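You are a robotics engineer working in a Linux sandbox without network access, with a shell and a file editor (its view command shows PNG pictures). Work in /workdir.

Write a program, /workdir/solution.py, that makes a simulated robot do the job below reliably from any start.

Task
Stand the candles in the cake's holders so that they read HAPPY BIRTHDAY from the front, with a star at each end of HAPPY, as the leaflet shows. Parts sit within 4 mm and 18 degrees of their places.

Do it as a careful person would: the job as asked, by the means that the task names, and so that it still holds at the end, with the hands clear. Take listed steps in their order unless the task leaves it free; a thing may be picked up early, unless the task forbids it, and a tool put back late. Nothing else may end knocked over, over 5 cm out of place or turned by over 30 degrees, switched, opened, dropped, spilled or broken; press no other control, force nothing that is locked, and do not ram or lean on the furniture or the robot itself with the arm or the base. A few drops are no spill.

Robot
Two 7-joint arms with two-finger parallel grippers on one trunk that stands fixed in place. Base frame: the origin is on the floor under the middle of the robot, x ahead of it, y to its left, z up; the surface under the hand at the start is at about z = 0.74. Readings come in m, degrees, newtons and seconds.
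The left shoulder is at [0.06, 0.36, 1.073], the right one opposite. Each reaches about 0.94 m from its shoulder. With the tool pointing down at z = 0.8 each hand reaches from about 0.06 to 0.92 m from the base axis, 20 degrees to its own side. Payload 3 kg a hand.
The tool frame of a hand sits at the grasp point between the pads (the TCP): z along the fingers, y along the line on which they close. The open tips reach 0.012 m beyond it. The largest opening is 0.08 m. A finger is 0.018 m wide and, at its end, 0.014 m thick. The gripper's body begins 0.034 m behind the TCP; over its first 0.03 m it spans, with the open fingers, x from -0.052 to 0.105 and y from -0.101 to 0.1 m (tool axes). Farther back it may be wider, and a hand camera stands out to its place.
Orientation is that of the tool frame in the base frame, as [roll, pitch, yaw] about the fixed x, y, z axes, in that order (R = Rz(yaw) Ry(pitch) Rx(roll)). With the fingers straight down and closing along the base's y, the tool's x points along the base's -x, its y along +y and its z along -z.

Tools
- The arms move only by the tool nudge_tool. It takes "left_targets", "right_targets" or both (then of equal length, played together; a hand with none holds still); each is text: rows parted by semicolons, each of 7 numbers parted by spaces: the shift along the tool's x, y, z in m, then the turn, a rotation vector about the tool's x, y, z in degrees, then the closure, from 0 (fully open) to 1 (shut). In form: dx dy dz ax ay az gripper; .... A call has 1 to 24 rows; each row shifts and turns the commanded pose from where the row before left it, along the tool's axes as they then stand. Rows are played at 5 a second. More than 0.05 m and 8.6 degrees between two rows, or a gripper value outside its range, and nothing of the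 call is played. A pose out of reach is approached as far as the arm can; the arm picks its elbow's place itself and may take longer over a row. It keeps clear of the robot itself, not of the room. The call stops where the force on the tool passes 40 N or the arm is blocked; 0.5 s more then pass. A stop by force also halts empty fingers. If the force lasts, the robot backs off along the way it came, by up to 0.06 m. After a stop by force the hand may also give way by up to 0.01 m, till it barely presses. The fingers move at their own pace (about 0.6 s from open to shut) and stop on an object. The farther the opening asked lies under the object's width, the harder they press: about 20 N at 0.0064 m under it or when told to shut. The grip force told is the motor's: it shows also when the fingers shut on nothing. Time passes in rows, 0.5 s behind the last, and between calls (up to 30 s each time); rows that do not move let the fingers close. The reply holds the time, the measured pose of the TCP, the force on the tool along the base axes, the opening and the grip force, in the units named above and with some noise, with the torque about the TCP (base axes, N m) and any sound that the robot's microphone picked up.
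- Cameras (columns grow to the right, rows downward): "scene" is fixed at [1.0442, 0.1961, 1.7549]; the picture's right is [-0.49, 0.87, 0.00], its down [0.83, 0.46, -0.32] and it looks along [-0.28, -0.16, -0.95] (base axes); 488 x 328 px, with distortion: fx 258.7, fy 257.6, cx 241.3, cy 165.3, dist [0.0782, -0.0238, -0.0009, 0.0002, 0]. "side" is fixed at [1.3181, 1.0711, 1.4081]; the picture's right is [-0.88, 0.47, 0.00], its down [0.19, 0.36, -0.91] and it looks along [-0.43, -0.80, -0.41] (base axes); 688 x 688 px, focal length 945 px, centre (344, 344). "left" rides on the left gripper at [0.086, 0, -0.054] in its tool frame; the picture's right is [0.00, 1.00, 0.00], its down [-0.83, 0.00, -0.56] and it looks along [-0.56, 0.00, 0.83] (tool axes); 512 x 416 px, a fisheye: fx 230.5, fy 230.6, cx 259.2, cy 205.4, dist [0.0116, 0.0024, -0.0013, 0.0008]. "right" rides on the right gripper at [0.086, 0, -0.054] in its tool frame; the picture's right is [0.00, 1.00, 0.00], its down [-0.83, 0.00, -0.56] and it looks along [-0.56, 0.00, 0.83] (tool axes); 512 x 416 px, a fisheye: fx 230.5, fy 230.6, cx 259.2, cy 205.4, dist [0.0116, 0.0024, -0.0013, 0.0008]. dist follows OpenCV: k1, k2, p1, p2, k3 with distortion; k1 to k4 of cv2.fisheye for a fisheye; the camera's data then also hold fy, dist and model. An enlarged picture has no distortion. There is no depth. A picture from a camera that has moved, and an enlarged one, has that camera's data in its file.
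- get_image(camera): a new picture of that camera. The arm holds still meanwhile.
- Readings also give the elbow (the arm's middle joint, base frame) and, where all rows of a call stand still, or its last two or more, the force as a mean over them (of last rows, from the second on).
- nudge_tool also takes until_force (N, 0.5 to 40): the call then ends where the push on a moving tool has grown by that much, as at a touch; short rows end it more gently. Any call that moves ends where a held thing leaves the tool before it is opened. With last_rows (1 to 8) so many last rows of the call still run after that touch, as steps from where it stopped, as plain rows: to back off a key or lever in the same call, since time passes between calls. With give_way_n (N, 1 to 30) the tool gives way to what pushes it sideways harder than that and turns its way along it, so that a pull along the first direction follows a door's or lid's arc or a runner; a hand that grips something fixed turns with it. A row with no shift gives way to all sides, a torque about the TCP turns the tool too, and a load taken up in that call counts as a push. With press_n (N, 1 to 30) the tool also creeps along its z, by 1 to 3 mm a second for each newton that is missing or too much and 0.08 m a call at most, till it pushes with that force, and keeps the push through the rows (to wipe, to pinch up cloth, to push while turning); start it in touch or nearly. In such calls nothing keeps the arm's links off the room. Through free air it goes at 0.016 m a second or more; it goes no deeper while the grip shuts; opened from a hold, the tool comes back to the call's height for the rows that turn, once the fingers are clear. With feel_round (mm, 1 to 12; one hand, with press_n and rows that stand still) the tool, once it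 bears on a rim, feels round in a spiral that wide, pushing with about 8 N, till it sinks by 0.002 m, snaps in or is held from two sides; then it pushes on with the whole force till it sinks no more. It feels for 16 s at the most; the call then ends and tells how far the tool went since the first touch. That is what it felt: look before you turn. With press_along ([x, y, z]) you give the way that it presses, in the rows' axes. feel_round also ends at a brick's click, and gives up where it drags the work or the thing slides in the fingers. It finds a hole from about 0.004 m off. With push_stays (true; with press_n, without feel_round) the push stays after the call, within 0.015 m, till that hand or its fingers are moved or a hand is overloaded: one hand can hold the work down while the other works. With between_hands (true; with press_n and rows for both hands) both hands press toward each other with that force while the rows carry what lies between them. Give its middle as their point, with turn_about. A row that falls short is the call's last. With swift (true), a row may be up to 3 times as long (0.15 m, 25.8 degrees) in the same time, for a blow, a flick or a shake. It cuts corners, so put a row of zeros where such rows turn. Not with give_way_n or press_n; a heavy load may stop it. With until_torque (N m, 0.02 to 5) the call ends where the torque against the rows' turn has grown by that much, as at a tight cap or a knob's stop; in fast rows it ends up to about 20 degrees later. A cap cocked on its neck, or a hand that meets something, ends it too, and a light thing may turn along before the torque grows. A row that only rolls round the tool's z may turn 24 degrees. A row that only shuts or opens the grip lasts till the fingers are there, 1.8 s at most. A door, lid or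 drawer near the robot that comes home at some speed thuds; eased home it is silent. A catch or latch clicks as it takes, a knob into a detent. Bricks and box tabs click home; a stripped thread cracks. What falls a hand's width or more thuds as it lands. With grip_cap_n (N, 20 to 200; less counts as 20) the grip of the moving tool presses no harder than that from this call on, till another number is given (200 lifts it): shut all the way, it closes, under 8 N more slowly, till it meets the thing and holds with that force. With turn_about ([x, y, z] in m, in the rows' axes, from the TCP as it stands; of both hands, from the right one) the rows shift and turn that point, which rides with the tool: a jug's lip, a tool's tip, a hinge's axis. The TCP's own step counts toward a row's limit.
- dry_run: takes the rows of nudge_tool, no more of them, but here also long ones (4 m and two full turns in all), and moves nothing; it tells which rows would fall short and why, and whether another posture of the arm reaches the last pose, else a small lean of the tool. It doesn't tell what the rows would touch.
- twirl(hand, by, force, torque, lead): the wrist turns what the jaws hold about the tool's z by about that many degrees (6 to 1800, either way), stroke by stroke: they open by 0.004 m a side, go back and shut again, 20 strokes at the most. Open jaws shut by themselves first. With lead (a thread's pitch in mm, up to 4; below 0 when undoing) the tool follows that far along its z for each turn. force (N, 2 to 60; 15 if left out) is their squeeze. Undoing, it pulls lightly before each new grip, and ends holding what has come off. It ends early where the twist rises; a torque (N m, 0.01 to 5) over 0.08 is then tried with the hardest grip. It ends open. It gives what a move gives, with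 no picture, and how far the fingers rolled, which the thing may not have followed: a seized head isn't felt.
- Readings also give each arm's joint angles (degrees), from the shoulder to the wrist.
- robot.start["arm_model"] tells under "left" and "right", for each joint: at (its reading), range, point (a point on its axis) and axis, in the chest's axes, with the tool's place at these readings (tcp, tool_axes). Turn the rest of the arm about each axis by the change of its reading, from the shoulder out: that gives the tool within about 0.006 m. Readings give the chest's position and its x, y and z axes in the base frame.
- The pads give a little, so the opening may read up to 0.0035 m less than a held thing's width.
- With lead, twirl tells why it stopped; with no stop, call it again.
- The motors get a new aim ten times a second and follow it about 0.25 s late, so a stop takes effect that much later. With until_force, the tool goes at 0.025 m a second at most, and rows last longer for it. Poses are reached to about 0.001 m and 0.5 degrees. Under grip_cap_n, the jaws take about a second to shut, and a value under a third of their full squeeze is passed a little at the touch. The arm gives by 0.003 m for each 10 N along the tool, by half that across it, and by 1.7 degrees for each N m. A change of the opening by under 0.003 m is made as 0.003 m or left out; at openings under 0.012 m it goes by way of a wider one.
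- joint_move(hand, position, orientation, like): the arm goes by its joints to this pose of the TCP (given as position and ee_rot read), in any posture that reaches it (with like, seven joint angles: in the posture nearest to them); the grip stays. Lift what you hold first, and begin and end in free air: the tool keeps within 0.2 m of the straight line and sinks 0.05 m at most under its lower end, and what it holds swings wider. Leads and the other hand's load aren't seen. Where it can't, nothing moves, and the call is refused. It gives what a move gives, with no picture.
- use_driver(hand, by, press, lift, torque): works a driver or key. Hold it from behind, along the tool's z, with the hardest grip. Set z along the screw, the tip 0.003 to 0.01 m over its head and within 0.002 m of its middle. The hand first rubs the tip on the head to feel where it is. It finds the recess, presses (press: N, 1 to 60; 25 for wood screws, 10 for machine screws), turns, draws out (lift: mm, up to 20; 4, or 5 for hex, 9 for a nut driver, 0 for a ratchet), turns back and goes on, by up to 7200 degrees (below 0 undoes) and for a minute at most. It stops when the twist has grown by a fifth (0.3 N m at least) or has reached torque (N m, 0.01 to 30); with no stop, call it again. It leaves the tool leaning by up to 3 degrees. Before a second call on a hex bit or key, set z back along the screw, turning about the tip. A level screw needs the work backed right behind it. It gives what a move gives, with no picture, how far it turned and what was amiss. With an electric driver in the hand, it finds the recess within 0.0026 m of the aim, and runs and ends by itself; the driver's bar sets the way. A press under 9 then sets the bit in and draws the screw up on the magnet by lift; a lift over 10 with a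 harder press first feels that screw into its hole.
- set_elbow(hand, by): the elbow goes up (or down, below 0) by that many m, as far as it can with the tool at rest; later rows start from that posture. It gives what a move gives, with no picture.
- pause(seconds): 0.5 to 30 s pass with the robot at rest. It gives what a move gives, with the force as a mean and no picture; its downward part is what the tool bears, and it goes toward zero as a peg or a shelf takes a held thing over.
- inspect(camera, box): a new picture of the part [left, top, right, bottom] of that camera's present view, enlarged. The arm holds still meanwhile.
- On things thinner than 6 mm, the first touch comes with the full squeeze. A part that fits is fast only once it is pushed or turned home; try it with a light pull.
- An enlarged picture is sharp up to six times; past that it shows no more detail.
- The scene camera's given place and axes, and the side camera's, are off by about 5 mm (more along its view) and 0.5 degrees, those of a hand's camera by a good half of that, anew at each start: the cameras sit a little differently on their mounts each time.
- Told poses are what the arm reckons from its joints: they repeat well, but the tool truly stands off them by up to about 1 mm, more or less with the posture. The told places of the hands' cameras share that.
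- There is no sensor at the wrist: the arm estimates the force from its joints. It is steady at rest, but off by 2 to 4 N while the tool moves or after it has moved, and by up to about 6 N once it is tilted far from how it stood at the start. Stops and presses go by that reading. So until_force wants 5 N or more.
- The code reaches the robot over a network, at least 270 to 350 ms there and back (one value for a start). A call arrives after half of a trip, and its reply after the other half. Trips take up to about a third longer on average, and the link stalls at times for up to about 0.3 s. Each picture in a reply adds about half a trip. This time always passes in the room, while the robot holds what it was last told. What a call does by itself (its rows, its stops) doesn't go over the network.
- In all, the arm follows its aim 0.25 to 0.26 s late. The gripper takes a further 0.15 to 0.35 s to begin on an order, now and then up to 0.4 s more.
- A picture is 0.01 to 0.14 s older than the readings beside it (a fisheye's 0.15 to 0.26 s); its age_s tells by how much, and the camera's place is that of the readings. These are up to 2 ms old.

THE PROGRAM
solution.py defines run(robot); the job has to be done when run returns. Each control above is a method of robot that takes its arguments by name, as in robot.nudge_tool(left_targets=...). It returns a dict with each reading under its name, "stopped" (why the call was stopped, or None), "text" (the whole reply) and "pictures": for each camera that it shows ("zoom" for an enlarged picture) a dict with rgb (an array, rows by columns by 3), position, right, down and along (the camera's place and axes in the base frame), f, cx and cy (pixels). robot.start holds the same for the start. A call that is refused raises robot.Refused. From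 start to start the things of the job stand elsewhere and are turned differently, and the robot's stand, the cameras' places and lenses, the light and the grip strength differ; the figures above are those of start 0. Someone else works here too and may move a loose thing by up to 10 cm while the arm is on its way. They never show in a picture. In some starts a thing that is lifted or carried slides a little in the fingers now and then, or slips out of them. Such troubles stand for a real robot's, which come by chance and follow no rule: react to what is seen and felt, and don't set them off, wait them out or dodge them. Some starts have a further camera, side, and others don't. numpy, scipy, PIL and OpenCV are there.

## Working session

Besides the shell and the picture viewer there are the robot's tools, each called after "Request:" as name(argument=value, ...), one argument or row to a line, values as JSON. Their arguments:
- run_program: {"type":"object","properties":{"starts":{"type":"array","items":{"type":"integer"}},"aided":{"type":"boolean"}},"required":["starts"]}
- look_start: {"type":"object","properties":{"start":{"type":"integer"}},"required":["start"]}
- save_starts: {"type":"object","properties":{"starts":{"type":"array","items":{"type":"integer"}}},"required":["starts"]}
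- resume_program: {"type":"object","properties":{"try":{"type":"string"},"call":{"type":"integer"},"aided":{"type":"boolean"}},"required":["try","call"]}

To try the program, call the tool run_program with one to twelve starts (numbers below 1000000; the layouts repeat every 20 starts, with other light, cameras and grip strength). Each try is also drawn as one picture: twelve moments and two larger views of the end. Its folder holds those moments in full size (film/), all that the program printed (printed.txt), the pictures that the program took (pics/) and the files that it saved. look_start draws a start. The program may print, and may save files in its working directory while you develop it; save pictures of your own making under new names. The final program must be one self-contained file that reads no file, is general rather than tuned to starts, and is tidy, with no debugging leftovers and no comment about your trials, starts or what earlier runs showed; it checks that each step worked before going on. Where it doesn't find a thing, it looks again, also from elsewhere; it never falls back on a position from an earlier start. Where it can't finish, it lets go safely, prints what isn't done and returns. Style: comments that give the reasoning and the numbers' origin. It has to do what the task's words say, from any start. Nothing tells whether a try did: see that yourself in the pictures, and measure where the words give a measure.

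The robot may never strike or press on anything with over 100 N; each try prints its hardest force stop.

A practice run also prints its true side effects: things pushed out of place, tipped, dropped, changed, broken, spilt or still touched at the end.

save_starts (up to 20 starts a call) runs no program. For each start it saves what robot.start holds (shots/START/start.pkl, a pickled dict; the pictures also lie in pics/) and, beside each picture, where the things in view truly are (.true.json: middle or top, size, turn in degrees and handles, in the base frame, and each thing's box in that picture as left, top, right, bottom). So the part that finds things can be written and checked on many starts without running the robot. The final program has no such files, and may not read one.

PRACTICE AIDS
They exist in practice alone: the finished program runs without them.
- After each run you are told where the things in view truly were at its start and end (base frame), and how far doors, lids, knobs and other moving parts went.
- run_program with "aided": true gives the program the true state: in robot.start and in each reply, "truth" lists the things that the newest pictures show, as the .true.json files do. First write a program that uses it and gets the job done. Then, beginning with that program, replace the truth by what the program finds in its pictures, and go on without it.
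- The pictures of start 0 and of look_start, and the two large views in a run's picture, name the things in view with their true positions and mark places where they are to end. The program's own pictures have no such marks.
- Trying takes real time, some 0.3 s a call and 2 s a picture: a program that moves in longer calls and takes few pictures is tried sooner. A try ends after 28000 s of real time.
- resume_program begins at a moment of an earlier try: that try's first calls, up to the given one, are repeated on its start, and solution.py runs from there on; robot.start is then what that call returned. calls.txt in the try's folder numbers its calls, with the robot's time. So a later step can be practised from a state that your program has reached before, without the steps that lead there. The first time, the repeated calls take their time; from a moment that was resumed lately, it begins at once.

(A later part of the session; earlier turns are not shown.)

```bash
cd /workdir; cat dv.py ds.py util.py; cat solution.py | head -220
```

```text
# dev helpers
from see import *
from ds import *
CAL=pickle.load(open('/workdir/my/calib.pkl','rb'))
def tool(d):
    T=np.eye(4); T[:3,3],T[:3,:3]=d['pose']; return T
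def view(s,d,cal=True):
    m=CAL[s,d['h']]; T=tool(d); c=np.array([0.086,0,-0.054])
    M=pose(c+m[:3],np.degrees(m[3:6]))@pose(-c)
    return View(d['pic'],T@M@inv(T) if cal else np.eye(4))
def kind(t): return '*' if 'star' in t['name'] else t['name'].split()[1].upper()
def tpose(t):
    if 'cake' in t['name']: return pose([*t['centre'][:2],0.818],[0,0,t['yaw']-90])
    return pose(np.array(t['centre'])-[0,0,0.012],[0,0,t['yaw']-90])
def draw(v,items,scale=2,im=None):
    im=cv2.resize(v.picture['rgb'],None,fx=scale,fy=scale,interpolation=cv2.INTER_CUBIC) if im is None else im
    for it in items:
        sh,T=it[:2]; P,n,w=v.edges(sh,T,it[2] if len(it)>2 else ())
        for u in v.project(place(T,P)): cv2.circle(im,tuple(np.int32(np.round(((u+0.5)*scale-0.5)*16))),12,(0,255,0),-1,cv2.LINE_AA,4)
    return im
def fmt(d): return '[%s]'%' '.join('%5.1f'%x for x in np.r_[d[:3]*1000,d[3:]])
def targets(v,sh,T,reach=3,blocks=()):
    points, normals, weights = v.edges(sh,T,blocks)
    uv, offsets = v.project(place(T, points)), np.arange(-reach - 0.5, reach + 0.6, 0.5)
    nx, ny = normals.T
    profile = sample(v.tensor, uv[:, None] + offsets[:, None] * normals[:, None])
    profile = np.einsum("nkc,nc->nk", profile, np.c_[nx * nx, nx * ny, ny * ny])
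    before, here, after = profile[:, :-2], profile[:, 1:-1], profile[:, 2:]
    quality = (here > before) & (here >= after)
    quality = quality * here / (here + v.grain) * np.exp(-(offsets[1:-1] / reach) ** 2)
    peak = np.arange(len(uv)), quality.argmax(1)
    gap = offsets[1:-1][peak[1]] + 0.25 * ((before - after) / np.minimum(before + after - 2 * here, -1e-12))[peak]
    return points,normals,uv,np.where(quality[peak]>0,gap,np.nan),quality[peak]
def cakepose(s,h): x=CAL[s,h]; return pose([x[6],x[7],0.818],[0,0,x[8]])
def hand_blocks(T,width):
    B=[(T,np.array([-0.014,0,-0.075]),np.array([0.038,0.1,0.039]))]
    for s in (-1,1):
        B+=[(T,np.array([0,s*(width/2+0.008),0.003]),np.array([0.0095,0.007,0.0095])),(T,np.array([0,s*(width/2+0.02),-0.022]),np.array([0.011,0.015,0.016]))]
    return B
def true_racks(truth):
    ck=[t for t in truth if 'cake' in t['name']][0]; out=[]
    for left in (1,0):
        TT=[t for t in truth if 'candle' in t['name'] and (t['centre'][1]>ck['centre'][1])==left]
        yaw=np.mean([t['yaw'] for t in TT])-90; R=pose(turn=[0,0,yaw]); L=place(inv(R),[t['centre'] for t in TT]); c=place(R,(L.min(0)+L.max(0))/2)
        out.append(pose([c[0],c[1],0.766],[0,0,yaw]))
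    return tpose(ck),out
import pickle, numpy as np, cv2
def load(s): return pickle.load(open(f'/workdir/runs/008_start{s}/data.pkl','rb'))
S=[20,22,24,26,28,30,32,35,36,39]
def mont(ims,cols,w,out,labels=None):
    o=[]
    for i,im in enumerate(ims):
        h=int(round(im.shape[0]*w/im.shape[1])); im=cv2.resize(np.ascontiguousarray(im),(w,h),interpolation=cv2.INTER_AREA if w<im.shape[1] else cv2.INTER_CUBIC)
        if im.ndim==2: im=cv2.cvtColor(im,cv2.COLOR_GRAY2RGB)
        if labels: cv2.putText(im,str(labels[i]),(4,14),0,0.45,(0,255,255),1)
        o.append(im)
    H=max(i.shape[0] for i in o); o=[np.pad(i,((0,H-i.shape[0]),(0,0),(0,0))) for i in o]
    while len(o)%cols: o.append(np.zeros_like(o[0]))
    cv2.imwrite(out,np.vstack([np.hstack(o[i:i+cols]) for i in range(0,len(o),cols)])[:,:,::-1])
import numpy as np, cv2, json, pickle, glob
def load_pic(path):
    d=json.load(open(path.replace('.png','.json')))
    d={k:(np.array(v,float) if isinstance(v,list) else v) for k,v in d.items()}
    d['rgb']=cv2.imread(path)[:,:,::-1].copy()
    return d
def axes(p): return np.array([p['right'],p['down'],p['along']],float)
def K(p): return np.array([[p['f'],0,p['cx']],[0,p.get('fy',p['f']),p['cy']],[0,0,1.]])
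def project(p,X):
    X=np.atleast_2d(np.array(X,float)); c=(X-p['position'])@axes(p).T
    m=p.get('model')
    if m=='fisheye':
        r=np.hypot(c[:,0],c[:,1]); th=np.arctan2(r,c[:,2]); k=p['dist']
        td=th*(1+k[0]*th**2+k[1]*th**4+k[2]*th**6+k[3]*th**8); xy=c[:,:2]*(td/np.maximum(r,1e-12))[:,None]
        return xy*[p['f'],p['fy']]+[p['cx'],p['cy']]
    d=p.get('dist',np.zeros(5))
    return cv2.projectPoints(c,np.zeros(3),np.zeros(3),K(p),np.array(d,float))[0][:,0]
def rays(p,uv):
    uv=np.atleast_2d(np.array(uv,float)); m=p.get('model')
    if m=='fisheye': xy=cv2.fisheye.undistortPoints(uv[:,None],K(p),np.array(p['dist']))[:,0]
    else: xy=cv2.undistortPoints(uv[:,None],K(p),np.array(p.get('dist',np.zeros(5)),float))[:,0]
    d=np.c_[xy,np.ones(len(xy))]@axes(p)
    return d/np.linalg.norm(d,axis=1)[:,None]
def onz(p,uv,z):
    d=rays(p,uv); return p['position']+d*((z-p['position'][2])/d[:,2])[:,None]
def tri(obs):
    A=np.zeros((3,3));b=np.zeros(3)
    for p,uv in obs:
        d=rays(p,uv)[0];M=np.eye(3)-np.outer(d,d);A+=M;b+=M@p['position']
    X=np.linalg.solve(A,b)
    return X,[np.round(project(p,X)[0]-uv,1) for p,uv in obs]
def start(s): return pickle.load(open(f'/workdir/shots/{s}/start.pkl','rb'))
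def truth(s):
    th={}
    for f in glob.glob(f'/workdir/shots/{s}/pics/*.true.json'):
        for t in json.load(open(f))['things']: th[(t['name'],tuple(t['centre']))]=t
    return list(th.values())
import numpy as np, cv2, pickle
from scipy.spatial.transform import Rotation as Rot

def down(yaw, lean=0.0):
    """tool frame: fingers down, tool x at azimuth yaw"""
    return (Rot.from_euler('z',yaw,degrees=True)*Rot.from_euler('x',180,degrees=True)*Rot.from_euler('y',lean,degrees=True)).as_matrix()
class Bot:
    def __init__(s,robot):
        s.r=robot; s.last=robot.start; s.grip={'left':0.,'right':0.}; s.log=[]; s.cmd={h:s.pose(h) for h in ('left','right')}
    def pose(s,h):
        return np.array(s.last[h+'_position']), Rot.from_euler('xyz',s.last[h+'_ee_rot'],degrees=True).as_matrix()
    def rows(s,h,way,step=0.04,grip=None):
        p,R=s.cmd[h]; g=s.grip[h] if grip is None else grip; out=[]
        for q,Q in way:
            q=np.array(q,float); Q=R if Q is None else Q
            rv=Rot.from_matrix(R.T@Q).as_rotvec()
            n=max(1,int(np.ceil(max(np.linalg.norm(q-p)/step,np.degrees(np.linalg.norm(rv))/8))))
            for i in range(n):
                Ri=R@Rot.from_rotvec(rv*i/n).as_matrix()
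                out.append(np.r_[Ri.T@(q-p)/n,np.degrees(rv)/n,g])
            p,R=q,Q
        s.cmd[h]=(p,R)
        return out
    def play(s,h,rows,**kw):
        for i in range(0,len(rows),24):
            s.last=s.r.nudge_tool(**{h+'_targets':'; '.join(' '.join('%.5f'%v for v in r) for r in rows[i:i+24])},**kw)
            s.grip[h]=rows[-1][6]
            if s.last['stopped']: break
        return s.last
    def go(s,h,p,R=None,step=0.04,grip=None,**kw):
        s.play(h,s.rows(h,[(p,R)],step,grip),**kw)
        q,Q=s.pose(h)
        if VERB: print(h,'err mm',np.round((q-p)*1000,1),'rot',None if R is None else np.round(Rot.from_matrix(Q@R.T).as_rotvec(degrees=True),2),'F',s.last[h+'_contact_force'],'w',s.last[h+'_width'],s.last[h+'_finger_force'],'t',s.last['clock'])
        return s.last
    def rest(s,h,t=0.5):
        s.last=s.r.pause(seconds=t); q,Q=s.pose(h); p,R=s.cmd[h]
        print('   rest err mm',np.round((q-p)*1000,1),'rot',np.round(Rot.from_matrix(Q@R.T).as_rotvec(degrees=True),2),'F',s.last.get(h+'_mean force'),'t',s.last['clock'])
    def truth(s,name,near=None):
        r=s.r.get_image(camera='scene'); T=[t for t in r['truth'] if name in t['name']]
        if near is not None: T=sorted(T,key=lambda t:np.linalg.norm(np.array(t['centre'])-near))[:1]
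        print('   TRUTH',T); return T
    def close(s,h,g,**kw):
        s.play(h,[np.r_[np.zeros(6),g]],**kw)
        if VERB: print(h,'grip',g,s.last[h+'_width'],s.last[h+'_finger_force'],s.last[h+'_contact_force'],'t',s.last['clock'])
    def zoom(s,cam,box):
        r=s.r.inspect(camera=cam,box=[int(b) for b in box]); s.log.append((cam,box,{k:v for k,v in r.items() if k!='pictures'})); return r['pictures']['zoom']
    def pic(s,cam):
        r=s.r.get_image(camera=cam); s.log.append((cam,None,{k:v for k,v in r.items() if k!='pictures'})); return r['pictures'][cam]
    def aim(s,h,X,half):
        """zoom of hand camera h on world point X, half-size in m"""
        p,R=s.pose(h); c=p+R@np.array([0.086,0,-0.054]); A=np.array([[0,1,0],[-0.827,0,-0.562],[-0.562,0,0.827]])@R.T
        v=A@(np.array(X)-c); r=np.hypot(v[0],v[1]); th=np.arctan2(r,v[2]); k=s.r.start['pictures'][h]
        u=np.array([k['cx'],k['cy']])+k['f']*th*v[:2]/r; w=k['f']*half/np.linalg.norm(v)
        return s.zoom(h,[max(0,u[0]-w),max(0,u[1]-w),min(512,u[0]+w),min(416,u[1]+w)])
VERB=False
SH={'left':np.array([0.06,0.36,1.073]),'right':np.array([0.06,-0.36,1.073])}
def wd(h,p,R):
    z=R[:,2]; v=np.array(p)-0.2071*z-SH[h]; a=v@z; return np.hypot(np.sqrt(v@v-a*a)-0.088,a)
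def pull(h,p,R,lim):
    p=np.array(p,float)
    while wd(h,p,R)>lim:
        v=SH[h][:2]-p[:2]; p[:2]+=0.004*v/np.linalg.norm(v)
    return p
def run(robot):
    b=Bot(robot); out=[]
    def rec(tag,h,pic,**kw): out.append(dict(tag=tag,h=h,pic=pic,pose=b.pose(h),width=b.last[h+'_width'],truth=b.log[-1][2]['truth'],**kw))
    def settle(h): b.play(h,[np.r_[np.zeros(6),b.grip[h]]])
    T=robot.start['truth']; ck=[t for t in T if 'cake' in t['name']][0]; c=np.array(ck['centre']); yaw=ck['yaw']-90
    a=np.radians(yaw); ex=np.array([np.cos(a),np.sin(a),0]); ey=np.array([-ex[1],ex[0],0])
    side={'left':1,'right':-1}
    for h,sg in side.items():
        p,R=b.pose(h); b.go(h,[p[0],p[1],1.1],R); b.go(h,[0.62,sg*0.36,1.1],down(sg*90))
    for h,sg in side.items(): rec('wide',h,b.pic(h))
    for h,sg in side.items(): rec('cakezoom',h,b.aim(h,c+[0,0,0.03],0.2))
    for h,sg in side.items():
        C=[t for t in T if 'candle' in t['name'] and (t['centre'][1]-c[1])*sg>0]; m=np.mean([t['centre'] for t in C],0)
        b.go(h,[m[0]-0.23,m[1],1.07],down(180)); rec('rack',h,b.aim(h,m,0.125))
        P=pull(h,[c[0],c[1]+sg*0.02,0.93],down(0),0.69)
        b.go(h,[*P[:2],1.07],down(180))
        for q,y in ((P,180),(P,90),(P,45),(P+[-0.0,sg*0.05,-0.03],90)):
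            b.go(h,q,down(sg*y)); settle(h); rec('cal',h,b.pic(h))
        b.go(h,[m[0],m[1]+sg*0.1,0.98],down(sg*90),grip=0.7)
    import random; rng=random.Random(int(c[0]*1000))
    used=[]
    for n in range(4):
        h=['right','left'][n%2]; sg=side[h]
        C=[t for t in T if 'candle' in t['name'] and (t['centre'][1]-c[1])*sg>0]; m=np.mean([t['centre'] for t in C],0)
        C=[t for t in C if t not in used]
        t=[t for t in C if ' d ' in t['name']][0] if n==0 else rng.choice(C); used.append(t)
        p=np.array(t['centre']); p[2]=0.789
        q=c+ex*-0.030+ey*0.031*[-2,2,-1,1][n]; q[2]=0.845
        al=rng.choice([0,0,10])
        R0=down(t['yaw']-90+sg*90,-al); R1=down(yaw+sg*90,-al)
        if max(wd(h,p,R0),wd(h,q,R1))>0.7185: print('skip',t['name'],wd(h,p,R0),wd(h,q,R1)); continue
        b.go(h,pull(h,p+[0,0,0.11],R0,0.715),R0,grip=0.7)
        b.go(h,p+[rng.uniform(-.003,0.001),rng.uniform(-.003,.003),0.04],R0); settle(h); rec('hover',h,b.aim(h,p-[0,0,0.005],0.035),name=t['name'],at=p)
        b.go(h,p+[0,0,0.03],R0); b.go(h,p,R0,step=0.01)
        print('%.4f'%wd(h,p,R0),al,np.round((b.pose(h)[0]-p)*1000,1),b.last[h+'_elbow'],end=' | ')
        b.close(h,1.0,grip_cap_n=20)
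        b.go(h,p+[0,0,0.03],R0,step=0.01); b.go(h,pull(h,p+[0,0,0.115],R0,0.715),R0,step=0.02)
        v=pull(h,q-ex*0.04-sg*ey*0.02+[0,0,0.06],R1,0.712); b.go(h,v,R1); settle(h)
        rec('cake',h,b.pic(h),name=t['name'],at=q)
        rec('held',h,b.aim(h,b.pose(h)[0]+[0,0,-0.008],0.032),name=t['name'],at=q)
        b.go(h,q+[0,0,0.055],R1); b.go(h,q+[0,0,0.016],R1,step=0.015); settle(h)
        rec('held2',h,b.aim(h,b.pose(h)[0]+[0,0,-0.008],0.032),name=t['name'],at=q)
        b.go(h,q,R1,step=0.002); print('%.4f'%wd(h,q,R1),b.last[h+'_contact_force'])
        b.close(h,0.7); b.go(h,q+[0,0,0.045],R1,step=0.015); settle(h)
        rec('placed',h,b.aim(h,q-[0,0,0.008],0.035),name=t['name'],at=q)
        b.go(h,q+[0,0,0.06],R1); b.go(h,[m[0],m[1]+sg*0.1,0.96],down(sg*90))
    pickle.dump(out,open('data.pkl','wb'))
```

View /workdir/start0/pics/000_side.png

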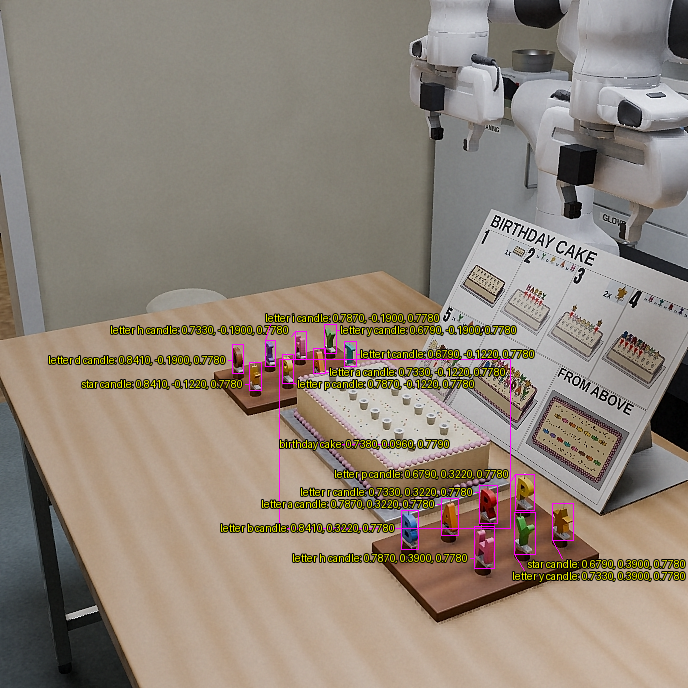

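```bash
cd /workdir; sed -n 312,348p sol.py; cat t10.py | head -60; cat t11.py | head -60
```

```text
        edges = shape.edges(place(inv(T), self.eye))
        edges = edges[self.shows(place(T, edges[:, :3]))]
        points, uv = edges[:, :3], self.project(place(T, edges[:, :3]))
        run = self.project(place(T, points + EDGE_STEP * edges[:, 3:])) - uv
        normals, length = unit(run)[:, ::-1] * (1, -1), norm(run, axis=1)
        # Edges count by their length in the picture, and once where several fall together. The few edges
        # that run one way count about as much as the many that run another: each kind fixes one direction.
        parallel, longest = (normals @ normals.T) ** 8, length.max(initial=1)
        together = np.exp(-cdist(uv, uv, "sqeuclidean") / longest**2) * parallel
        weights = length / np.maximum(together @ length, longest)
        weights /= parallel @ weights + 0.15 * weights.sum()
        return points, normals, weights / weights.sum()

    def agreement(self, points, normals, weights, blur=0.7):
        """How well the picture's edges follow the given ones, from -1 to 1."""
        found = sample(cv2.GaussianBlur(self.direction, (0, 0), blur), self.project(points))
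        nx, ny = normals.T
        return (found[..., 0] * (nx * nx - ny * ny) + found[..., 1] * 2 * nx * ny) @ weights / weights.sum()

    def score(self, shape, T):
        points, normals, weights = self.edges(shape, T)
        return self.agreement(place(T, points), normals, weights) if len(points) > 10 else 0.0

    def search(self, shape, starts, reach):
        """The best of the poses `starts`, each shifted on a grid by up to `reach` along its own axes."""
        best_score, best = -1, starts[0]
        for T in starts:
            points, normals, weights = self.edges(shape, T)
            if len(points) <= 10:
                continue
            few = slice(None, None, len(points) // 500 + 1)
            step = max(2 * self.pixel_size(T), max(reach) / 14)
            grid = step * np.array(list(product(*(np.arange(-(r // step), r // step + 1) for r in reach))))
            scores = self.agreement(place(T, points[few] + grid[:, None]), normals[few], weights[few],
                                    0.5 * step / self.pixel_size(T))
            if scores.max() > best_score:
                best_score, best = scores.max(), T @ pose(grid[scores.argmax()])
from dv import *
import util,time
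def rep(tag,v,C,RK):
    o=tag
    for sh,TR in ((CAKE,[C]),(RACK,RK)):
        t0=time.time(); F=[v.locate(sh,T,0.03,15) for c,T in v.spot(sh)[:3 if sh is CAKE else 6]]; o+=' |'
        for c,T in sorted(F,key=lambda f:-f[0])[:3]:
            e=min((difference(R,T) for R in TR),key=lambda e:norm(e[:2]))
            o+=' %.2f%s'%(c,'(%d,%d,%d)'%(e[0]*1000,e[1]*1000,e[5]) if norm(e[:2])<0.03 else 'X')
    print(o,'%.1fs'%(time.time()-t0))
for s in S:
    D=load(s); C,RK=true_racks(util.truth(s%20))
    for d in D[:2]:
        v=view(s,d,False); v.blocks=hand_blocks(tool(d),d['width']); rep(f'{s} {d["h"]}',v,C,RK)
from dv import *
import util, itertools
SH={1:np.array([0.06,0.36,1.073]),-1:np.array([0.06,-0.36,1.073])}
def stretch(sg,T):
    v=place(T,[0,0,-0.2071])-SH[sg]; a=v@T[:3,2]; return np.hypot(np.sqrt(v@v-a*a)-0.088,a)
def grasp(sg,al):
    G=np.eye(4); G[:3,:3]=np.transpose([[0,sg,0],[sg,0,0],[0,0,-1]]); G[2,3]=0.023; return G@pose(turn=(0,-al,0))
def tilt(b,u): return pose((0,0,u),(0,-b,0))@pose((0,0,-u))
def leg(A,B,sg,am,b1,b2):
    return min((max(stretch(sg,A@tilt(b1,0.023)@grasp(sg,al)),stretch(sg,B@pose((0,0,0.004))@tilt(b2,-0.006)@grasp(sg,al))),al) for al in range(-am,am+1,2))
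rows=['*HAPPY*','BIRTHDAY']; TXT=''.join(rows); order=[1,2,3,4,5,0,6]+list(range(7,15))
for am,b1,b2 in ((10,0,0),(10,2,3),(10,3,5)):
  print('limits',am,b1,b2)
  for s in range(20):
    T=util.truth(s); C,RK=true_racks(T); o=''
    for k in set(TXT):
        src=sorted([tpose(t) for t in T if 'candle' in t['name'] and kind(t)==k],key=lambda A:A[1,3]); dst=sorted([i for i in range(15) if TXT[i]==k],key=lambda i:CAKE.seats[i][1])
        for A,i in zip(src,dst):
            B=C@pose(CAKE.seats[i]); d=min(leg(A,B,sg,am,b1,b2) for sg in(1,-1))
            if d[0]>0.711:
                free=[C@pose(CAKE.seats[j]) for j in order[order.index(i)+1:]]
                r=min([(max(leg(A,M,sg,am,b1,b2)[0],leg(M,B,-sg,am,b1,b2)[0])) for M in free for sg in(1,-1)] or [9])
                r2=min([(max(leg(A,M,sg,am,b1,b2)[0],leg(M,B,-sg,am,b1,b2)[0])) for M in (RK[0]@pose(RACK.seats[0]),RK[1]@pose(RACK.seats[4])) for sg in(1,-1)])
                o+=' %s%d: %.3f(%d) relay %.3f rack %.3f;'%(k,i,d[0],d[1],r,r2)
    if o: print(s,o)
```

```bash
cd /workdir; cat t8.py; cat t9.py | head -50
```

```text
from dv import *
import time, collections
H=collections.defaultdict(list); marg=[]; geo=[]
for s in S:
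    D=load(s)
    for d in D:
        if d['tag']!='rack': continue
        v=view(s,d); h=d['h']; t0=time.time()
        ck=[t for t in d['truth'] if 'cake' in t['name']][0]
        TT=[t for t in d['truth'] if 'candle' in t['name'] and (t['centre'][1]>ck['centre'][1])==(h=='left')]
        yaw=np.mean([t['yaw'] for t in TT])-90; R=pose(turn=[0,0,yaw]); L=place(inv(R),[t['centre'] for t in TT]); c=place(R,(L.min(0)+L.max(0))/2)
        T0=pose([c[0],c[1],0.766],[0,0,yaw])
        T=v.refine(RACK,v.search(RACK,[T0@pose([0.004,-0.005,0],[0,0,a]) for a in (-2,0,2)],(0.012,0.012,0)),[.01,.01,0,0,0,3])
        rs=v.score(RACK,T); F=[]; ids=[]
        for seat in RACK.seats:
            E=T@pose(seat); sc={}
            for k,sh in CANDLES.items():
                for fl in (0,180):
                    Q=v.search(sh,[E@pose(turn=[0,0,fl])],(0.003,0.003,0)); sc[k,fl]=(v.score(sh,Q),Q)
            t=min(TT,key=lambda t:norm(np.array(t['centre'])-E[:3,3])); ok=norm(np.array(t['centre'])-E[:3,3])<0.02
            o=sorted(sc,key=lambda k:-sc[k][0]); k=o[0][0]
            if not ok: marg.append(('empty',round(sc[o[0]][0],2))); continue
            Q=v.refine(CANDLES[kind(t)],sc[kind(t),0][1],[.003,.003,0,0,0,3]); F.append(place(inv(T),Q[:3,3])-seat); ids.append(seat)
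            other=[x for x in o if x[0]!=kind(t)][0]
            marg.append((kind(t),round(sc[kind(t),0][0],2),round(v.score(CANDLES[kind(t)],Q),2),other,round(sc[other][0],2),round(sc[kind(t),180][0],2)))
            H[kind(t)].append(v.hue(place(Q,CANDLES[kind(t)].inside-[0.004,0,0])))
        P,n,uv,gap,q=targets(v,RACK,T,4); g=[]
        for ax,sg in ((0,-1),(0,1),(1,-1),(1,1)):
            m=(P[:,ax]*sg>RACK.border[ax]-1e-5)&(q>0.3); out=sg*np.eye(3)[ax]; sl=((v.project(place(T,P[m]+0.001*out))-uv[m])*n[m]).sum(1); g.append(np.nanmedian(gap[m]/sl))
        print(s,h,fmt(difference(T0,T)),'%.2f'%rs,'cand',np.round(np.mean(F,0)*1000,1)[:2],np.round(np.std(F,0)*1000,1)[:2],'gaps',np.round(g,1),'%.1fs'%(time.time()-t0))
for k in CANDLES:
    M=[m for m in marg if m[0]==k]
    print(k,len(M),'own %.2f..%.2f refined %.2f..%.2f'%(min(m[1] for m in M),max(m[1] for m in M),min(m[2] for m in M),max(m[2] for m in M)),'margin min %.2f'%min(m[1]-m[4] for m in M),collections.Counter(m[3] for m in M).most_common(2),'flip margin %.2f'%min(m[1]-m[5] for m in M),'hue',np.round(np.mean(H[k],0),2),np.round(np.std(H[k],0),2))
print([m[1] for m in marg if m[0]=='empty'])
from dv import *
import see, time
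# gather observations: (view, kind, pose, spread)
OBS=[]
for s in S:
    D=load(s)
    for d in D:
        if d['tag']=='rack':
            v=view(s,d); ck=[t for t in d['truth'] if 'cake' in t['name']][0]
            if s in (20,22,32,36): continue
            for t in d['truth']:
                if 'candle' in t['name'] and (t['centre'][1]>ck['centre'][1])==(d['h']=='left'):
                    OBS.append([v,kind(t),v.search(CANDLES[kind(t)],[tpose(t)],(.004,.004,0)),[.003,.003,0,0,0,1],(),'rack'])
        if d['tag'] in('hover','held','placed'):
            v=view(s,d); T=tool(d); t=min([t for t in d['truth'] if t['name']==d['name']],key=lambda t:norm(np.array(t['centre'])-T[:3,3])); E=tpose(t)
            B=[(tpose(u),*CandleShape.box) for u in d['truth'] if 'candle' in u['name'] and u is not t and norm(np.array(u['centre'])-t['centre'])<0.08]+hand_blocks(T,d['width'])
            if d['tag']=='held': E[2,3]=T[2,3]-0.0225
            else: E[2,3]=0.766 if d['tag']=='hover' else 0.818
            OBS.append([v,kind(t),v.search(CANDLES[kind(t)],[E],(.003,.003,0)),[.003,.003,0.0005 if d['tag']=='held' else 0,0,0,1],B,d['tag']])
for o in OBS: o[0].blurred=cv2.GaussianBlur(o[0].direction,(0,0),1.0) if not hasattr(o[0],'blurred') else o[0].blurred
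View.agreement=lambda self,points,normals,weights,blur=0:(lambda f,nx,ny:(f[...,0]*(nx*nx-ny*ny)+f[...,1]*2*nx*ny)@weights)(sample(self.blurred,self.project(points)),*normals.T)
P=dict(r=3.2,low=6.8,top=31.8,fh=12,fz=4.2,fr=1.3,ft=3.7,wt=42,wr=0.7,th=4.0,
 H_w=8,H_b=19.5,H_k=-8,A_w=9,A_b=13.7,P_s=-7,P_c=1.3,P_b=17.6,P_k=-3,Y_w=9,Y_b=19,Y_k=-9,B_s=-7,B_c=0.3,B_b=19.6,B_d=2,B_k=-3,I_w=6,R_s=-7,R_c=0.85,R_b=18.3,R_l=0.2,R_e=8.5,R_k=-3,T_w=9,D_s=-7.2,D_c=-1.5,D_w=9.9,D_k=-3.7)
P.update({'*_r':1.1,'*_0':34,'*_1':3.1,'*_2':25.3,'*_3':11.9,'*_4':24.9,'*_5':5.6,'*_6':18.4,'*_7':7.3,'*_8':8.9,'*_9':1.9,'*_a':12.3})
def build(P,kinds):
    L,T=P['low'],P['top']; g=P.get
    see.STROKES={'H':[[(-g('H_w'),L),(-g('H_w'),T)],[(g('H_w'),L),(g('H_w'),T)],[(-g('H_w'),g('H_b')),(g('H_w'),g('H_b'))]],
    'A':[[(-g('A_w'),L),(0,T),(g('A_w'),L)],[(-6.3,g('A_b')),(6.3,g('A_b'))]],
    'P':[[(g('P_s'),L),(g('P_s'),T),*bowl(g('P_c'),T,g('P_b')),(g('P_s'),g('P_b'))]],
    'Y':[[(-g('Y_w'),T),(0,g('Y_b')),(g('Y_w'),T)],[(0,g('Y_b')),(0,L)]],
    'B':[[(g('B_s'),L),(g('B_s'),T),*bowl(g('B_c'),T,g('B_b')),(g('B_s'),g('B_b')),*bowl(g('B_d'),g('B_b'),L),(g('B_s'),L)]],
    'I':[[(-g('I_w'),T),(g('I_w'),T)],[(0,T),(0,L)],[(-g('I_w'),L),(g('I_w'),L)]],
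    'R':[[(g('R_s'),L),(g('R_s'),T),*bowl(g('R_c'),T,g('R_b')),(g('R_s'),g('R_b'))],[(g('R_l'),g('R_b')),(g('R_e'),L)]],
    'T':[[(-g('T_w'),T),(g('T_w'),T)],[(0,T),(0,L)]],
    'D':[[(g('D_s'),L),(g('D_s'),T),*bowl(g('D_c'),T,L,g('D_w')),(g('D_s'),L)]]}
    q=lambda c:P['*_'+c]
    see.HALF_STAR=[(0,q('0')),(q('1'),q('2')),(q('3'),q('4')),(q('5'),q('6')),(q('7'),q('8')),(q('9'),q('a')),(q('9'),3.7)]
    see.WICK_AT={k:P[k+'_k'] for k in 'HYPBRD'}
    see.STROKE_RADIUS,see.STAR_ROUND,see.FOOT_HALF,see.FOOT_HEIGHT,see.FOOT_ROUND=P['r'],P['*_r'],P['fh'],P['fz'],P['fr']
    see.FOOT_HALF_THICK,see.WICK_TOP,see.WICK_RADIUS,see.HALF_THICK=P['ft']*MM,P['wt']*MM,P['wr']*MM,P['th']*MM
    return {k:CandleShape(k) for k in kinds}
def total(P,kinds):
    SH=build(P,kinds); return sum(o[0].score(SH[o[1]],o[2],o[4]) for o in OBS if o[1] in kinds)
ALL=list(CANDLES)
for it in range(5):
    SH=build(P,ALL)
    for o in OBS: o[2]=o[0].refine(SH[o[1]],o[2],o[3],o[4])
    print(it,{t:round(np.mean([o[0].score(SH[o[1]],o[2],o[4]) for o in OBS if o[5]==t]),3) for t in('rack','hover','held','placed')},flush=True)
    for k in P:
        kinds=[k[0]] if '_' in k else ALL; st=(0.1 if k in('r','ft','wr','th') else 0.2 if it>1 or '_' not in k else 0.3)/(2 if it>2 else 1)
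```

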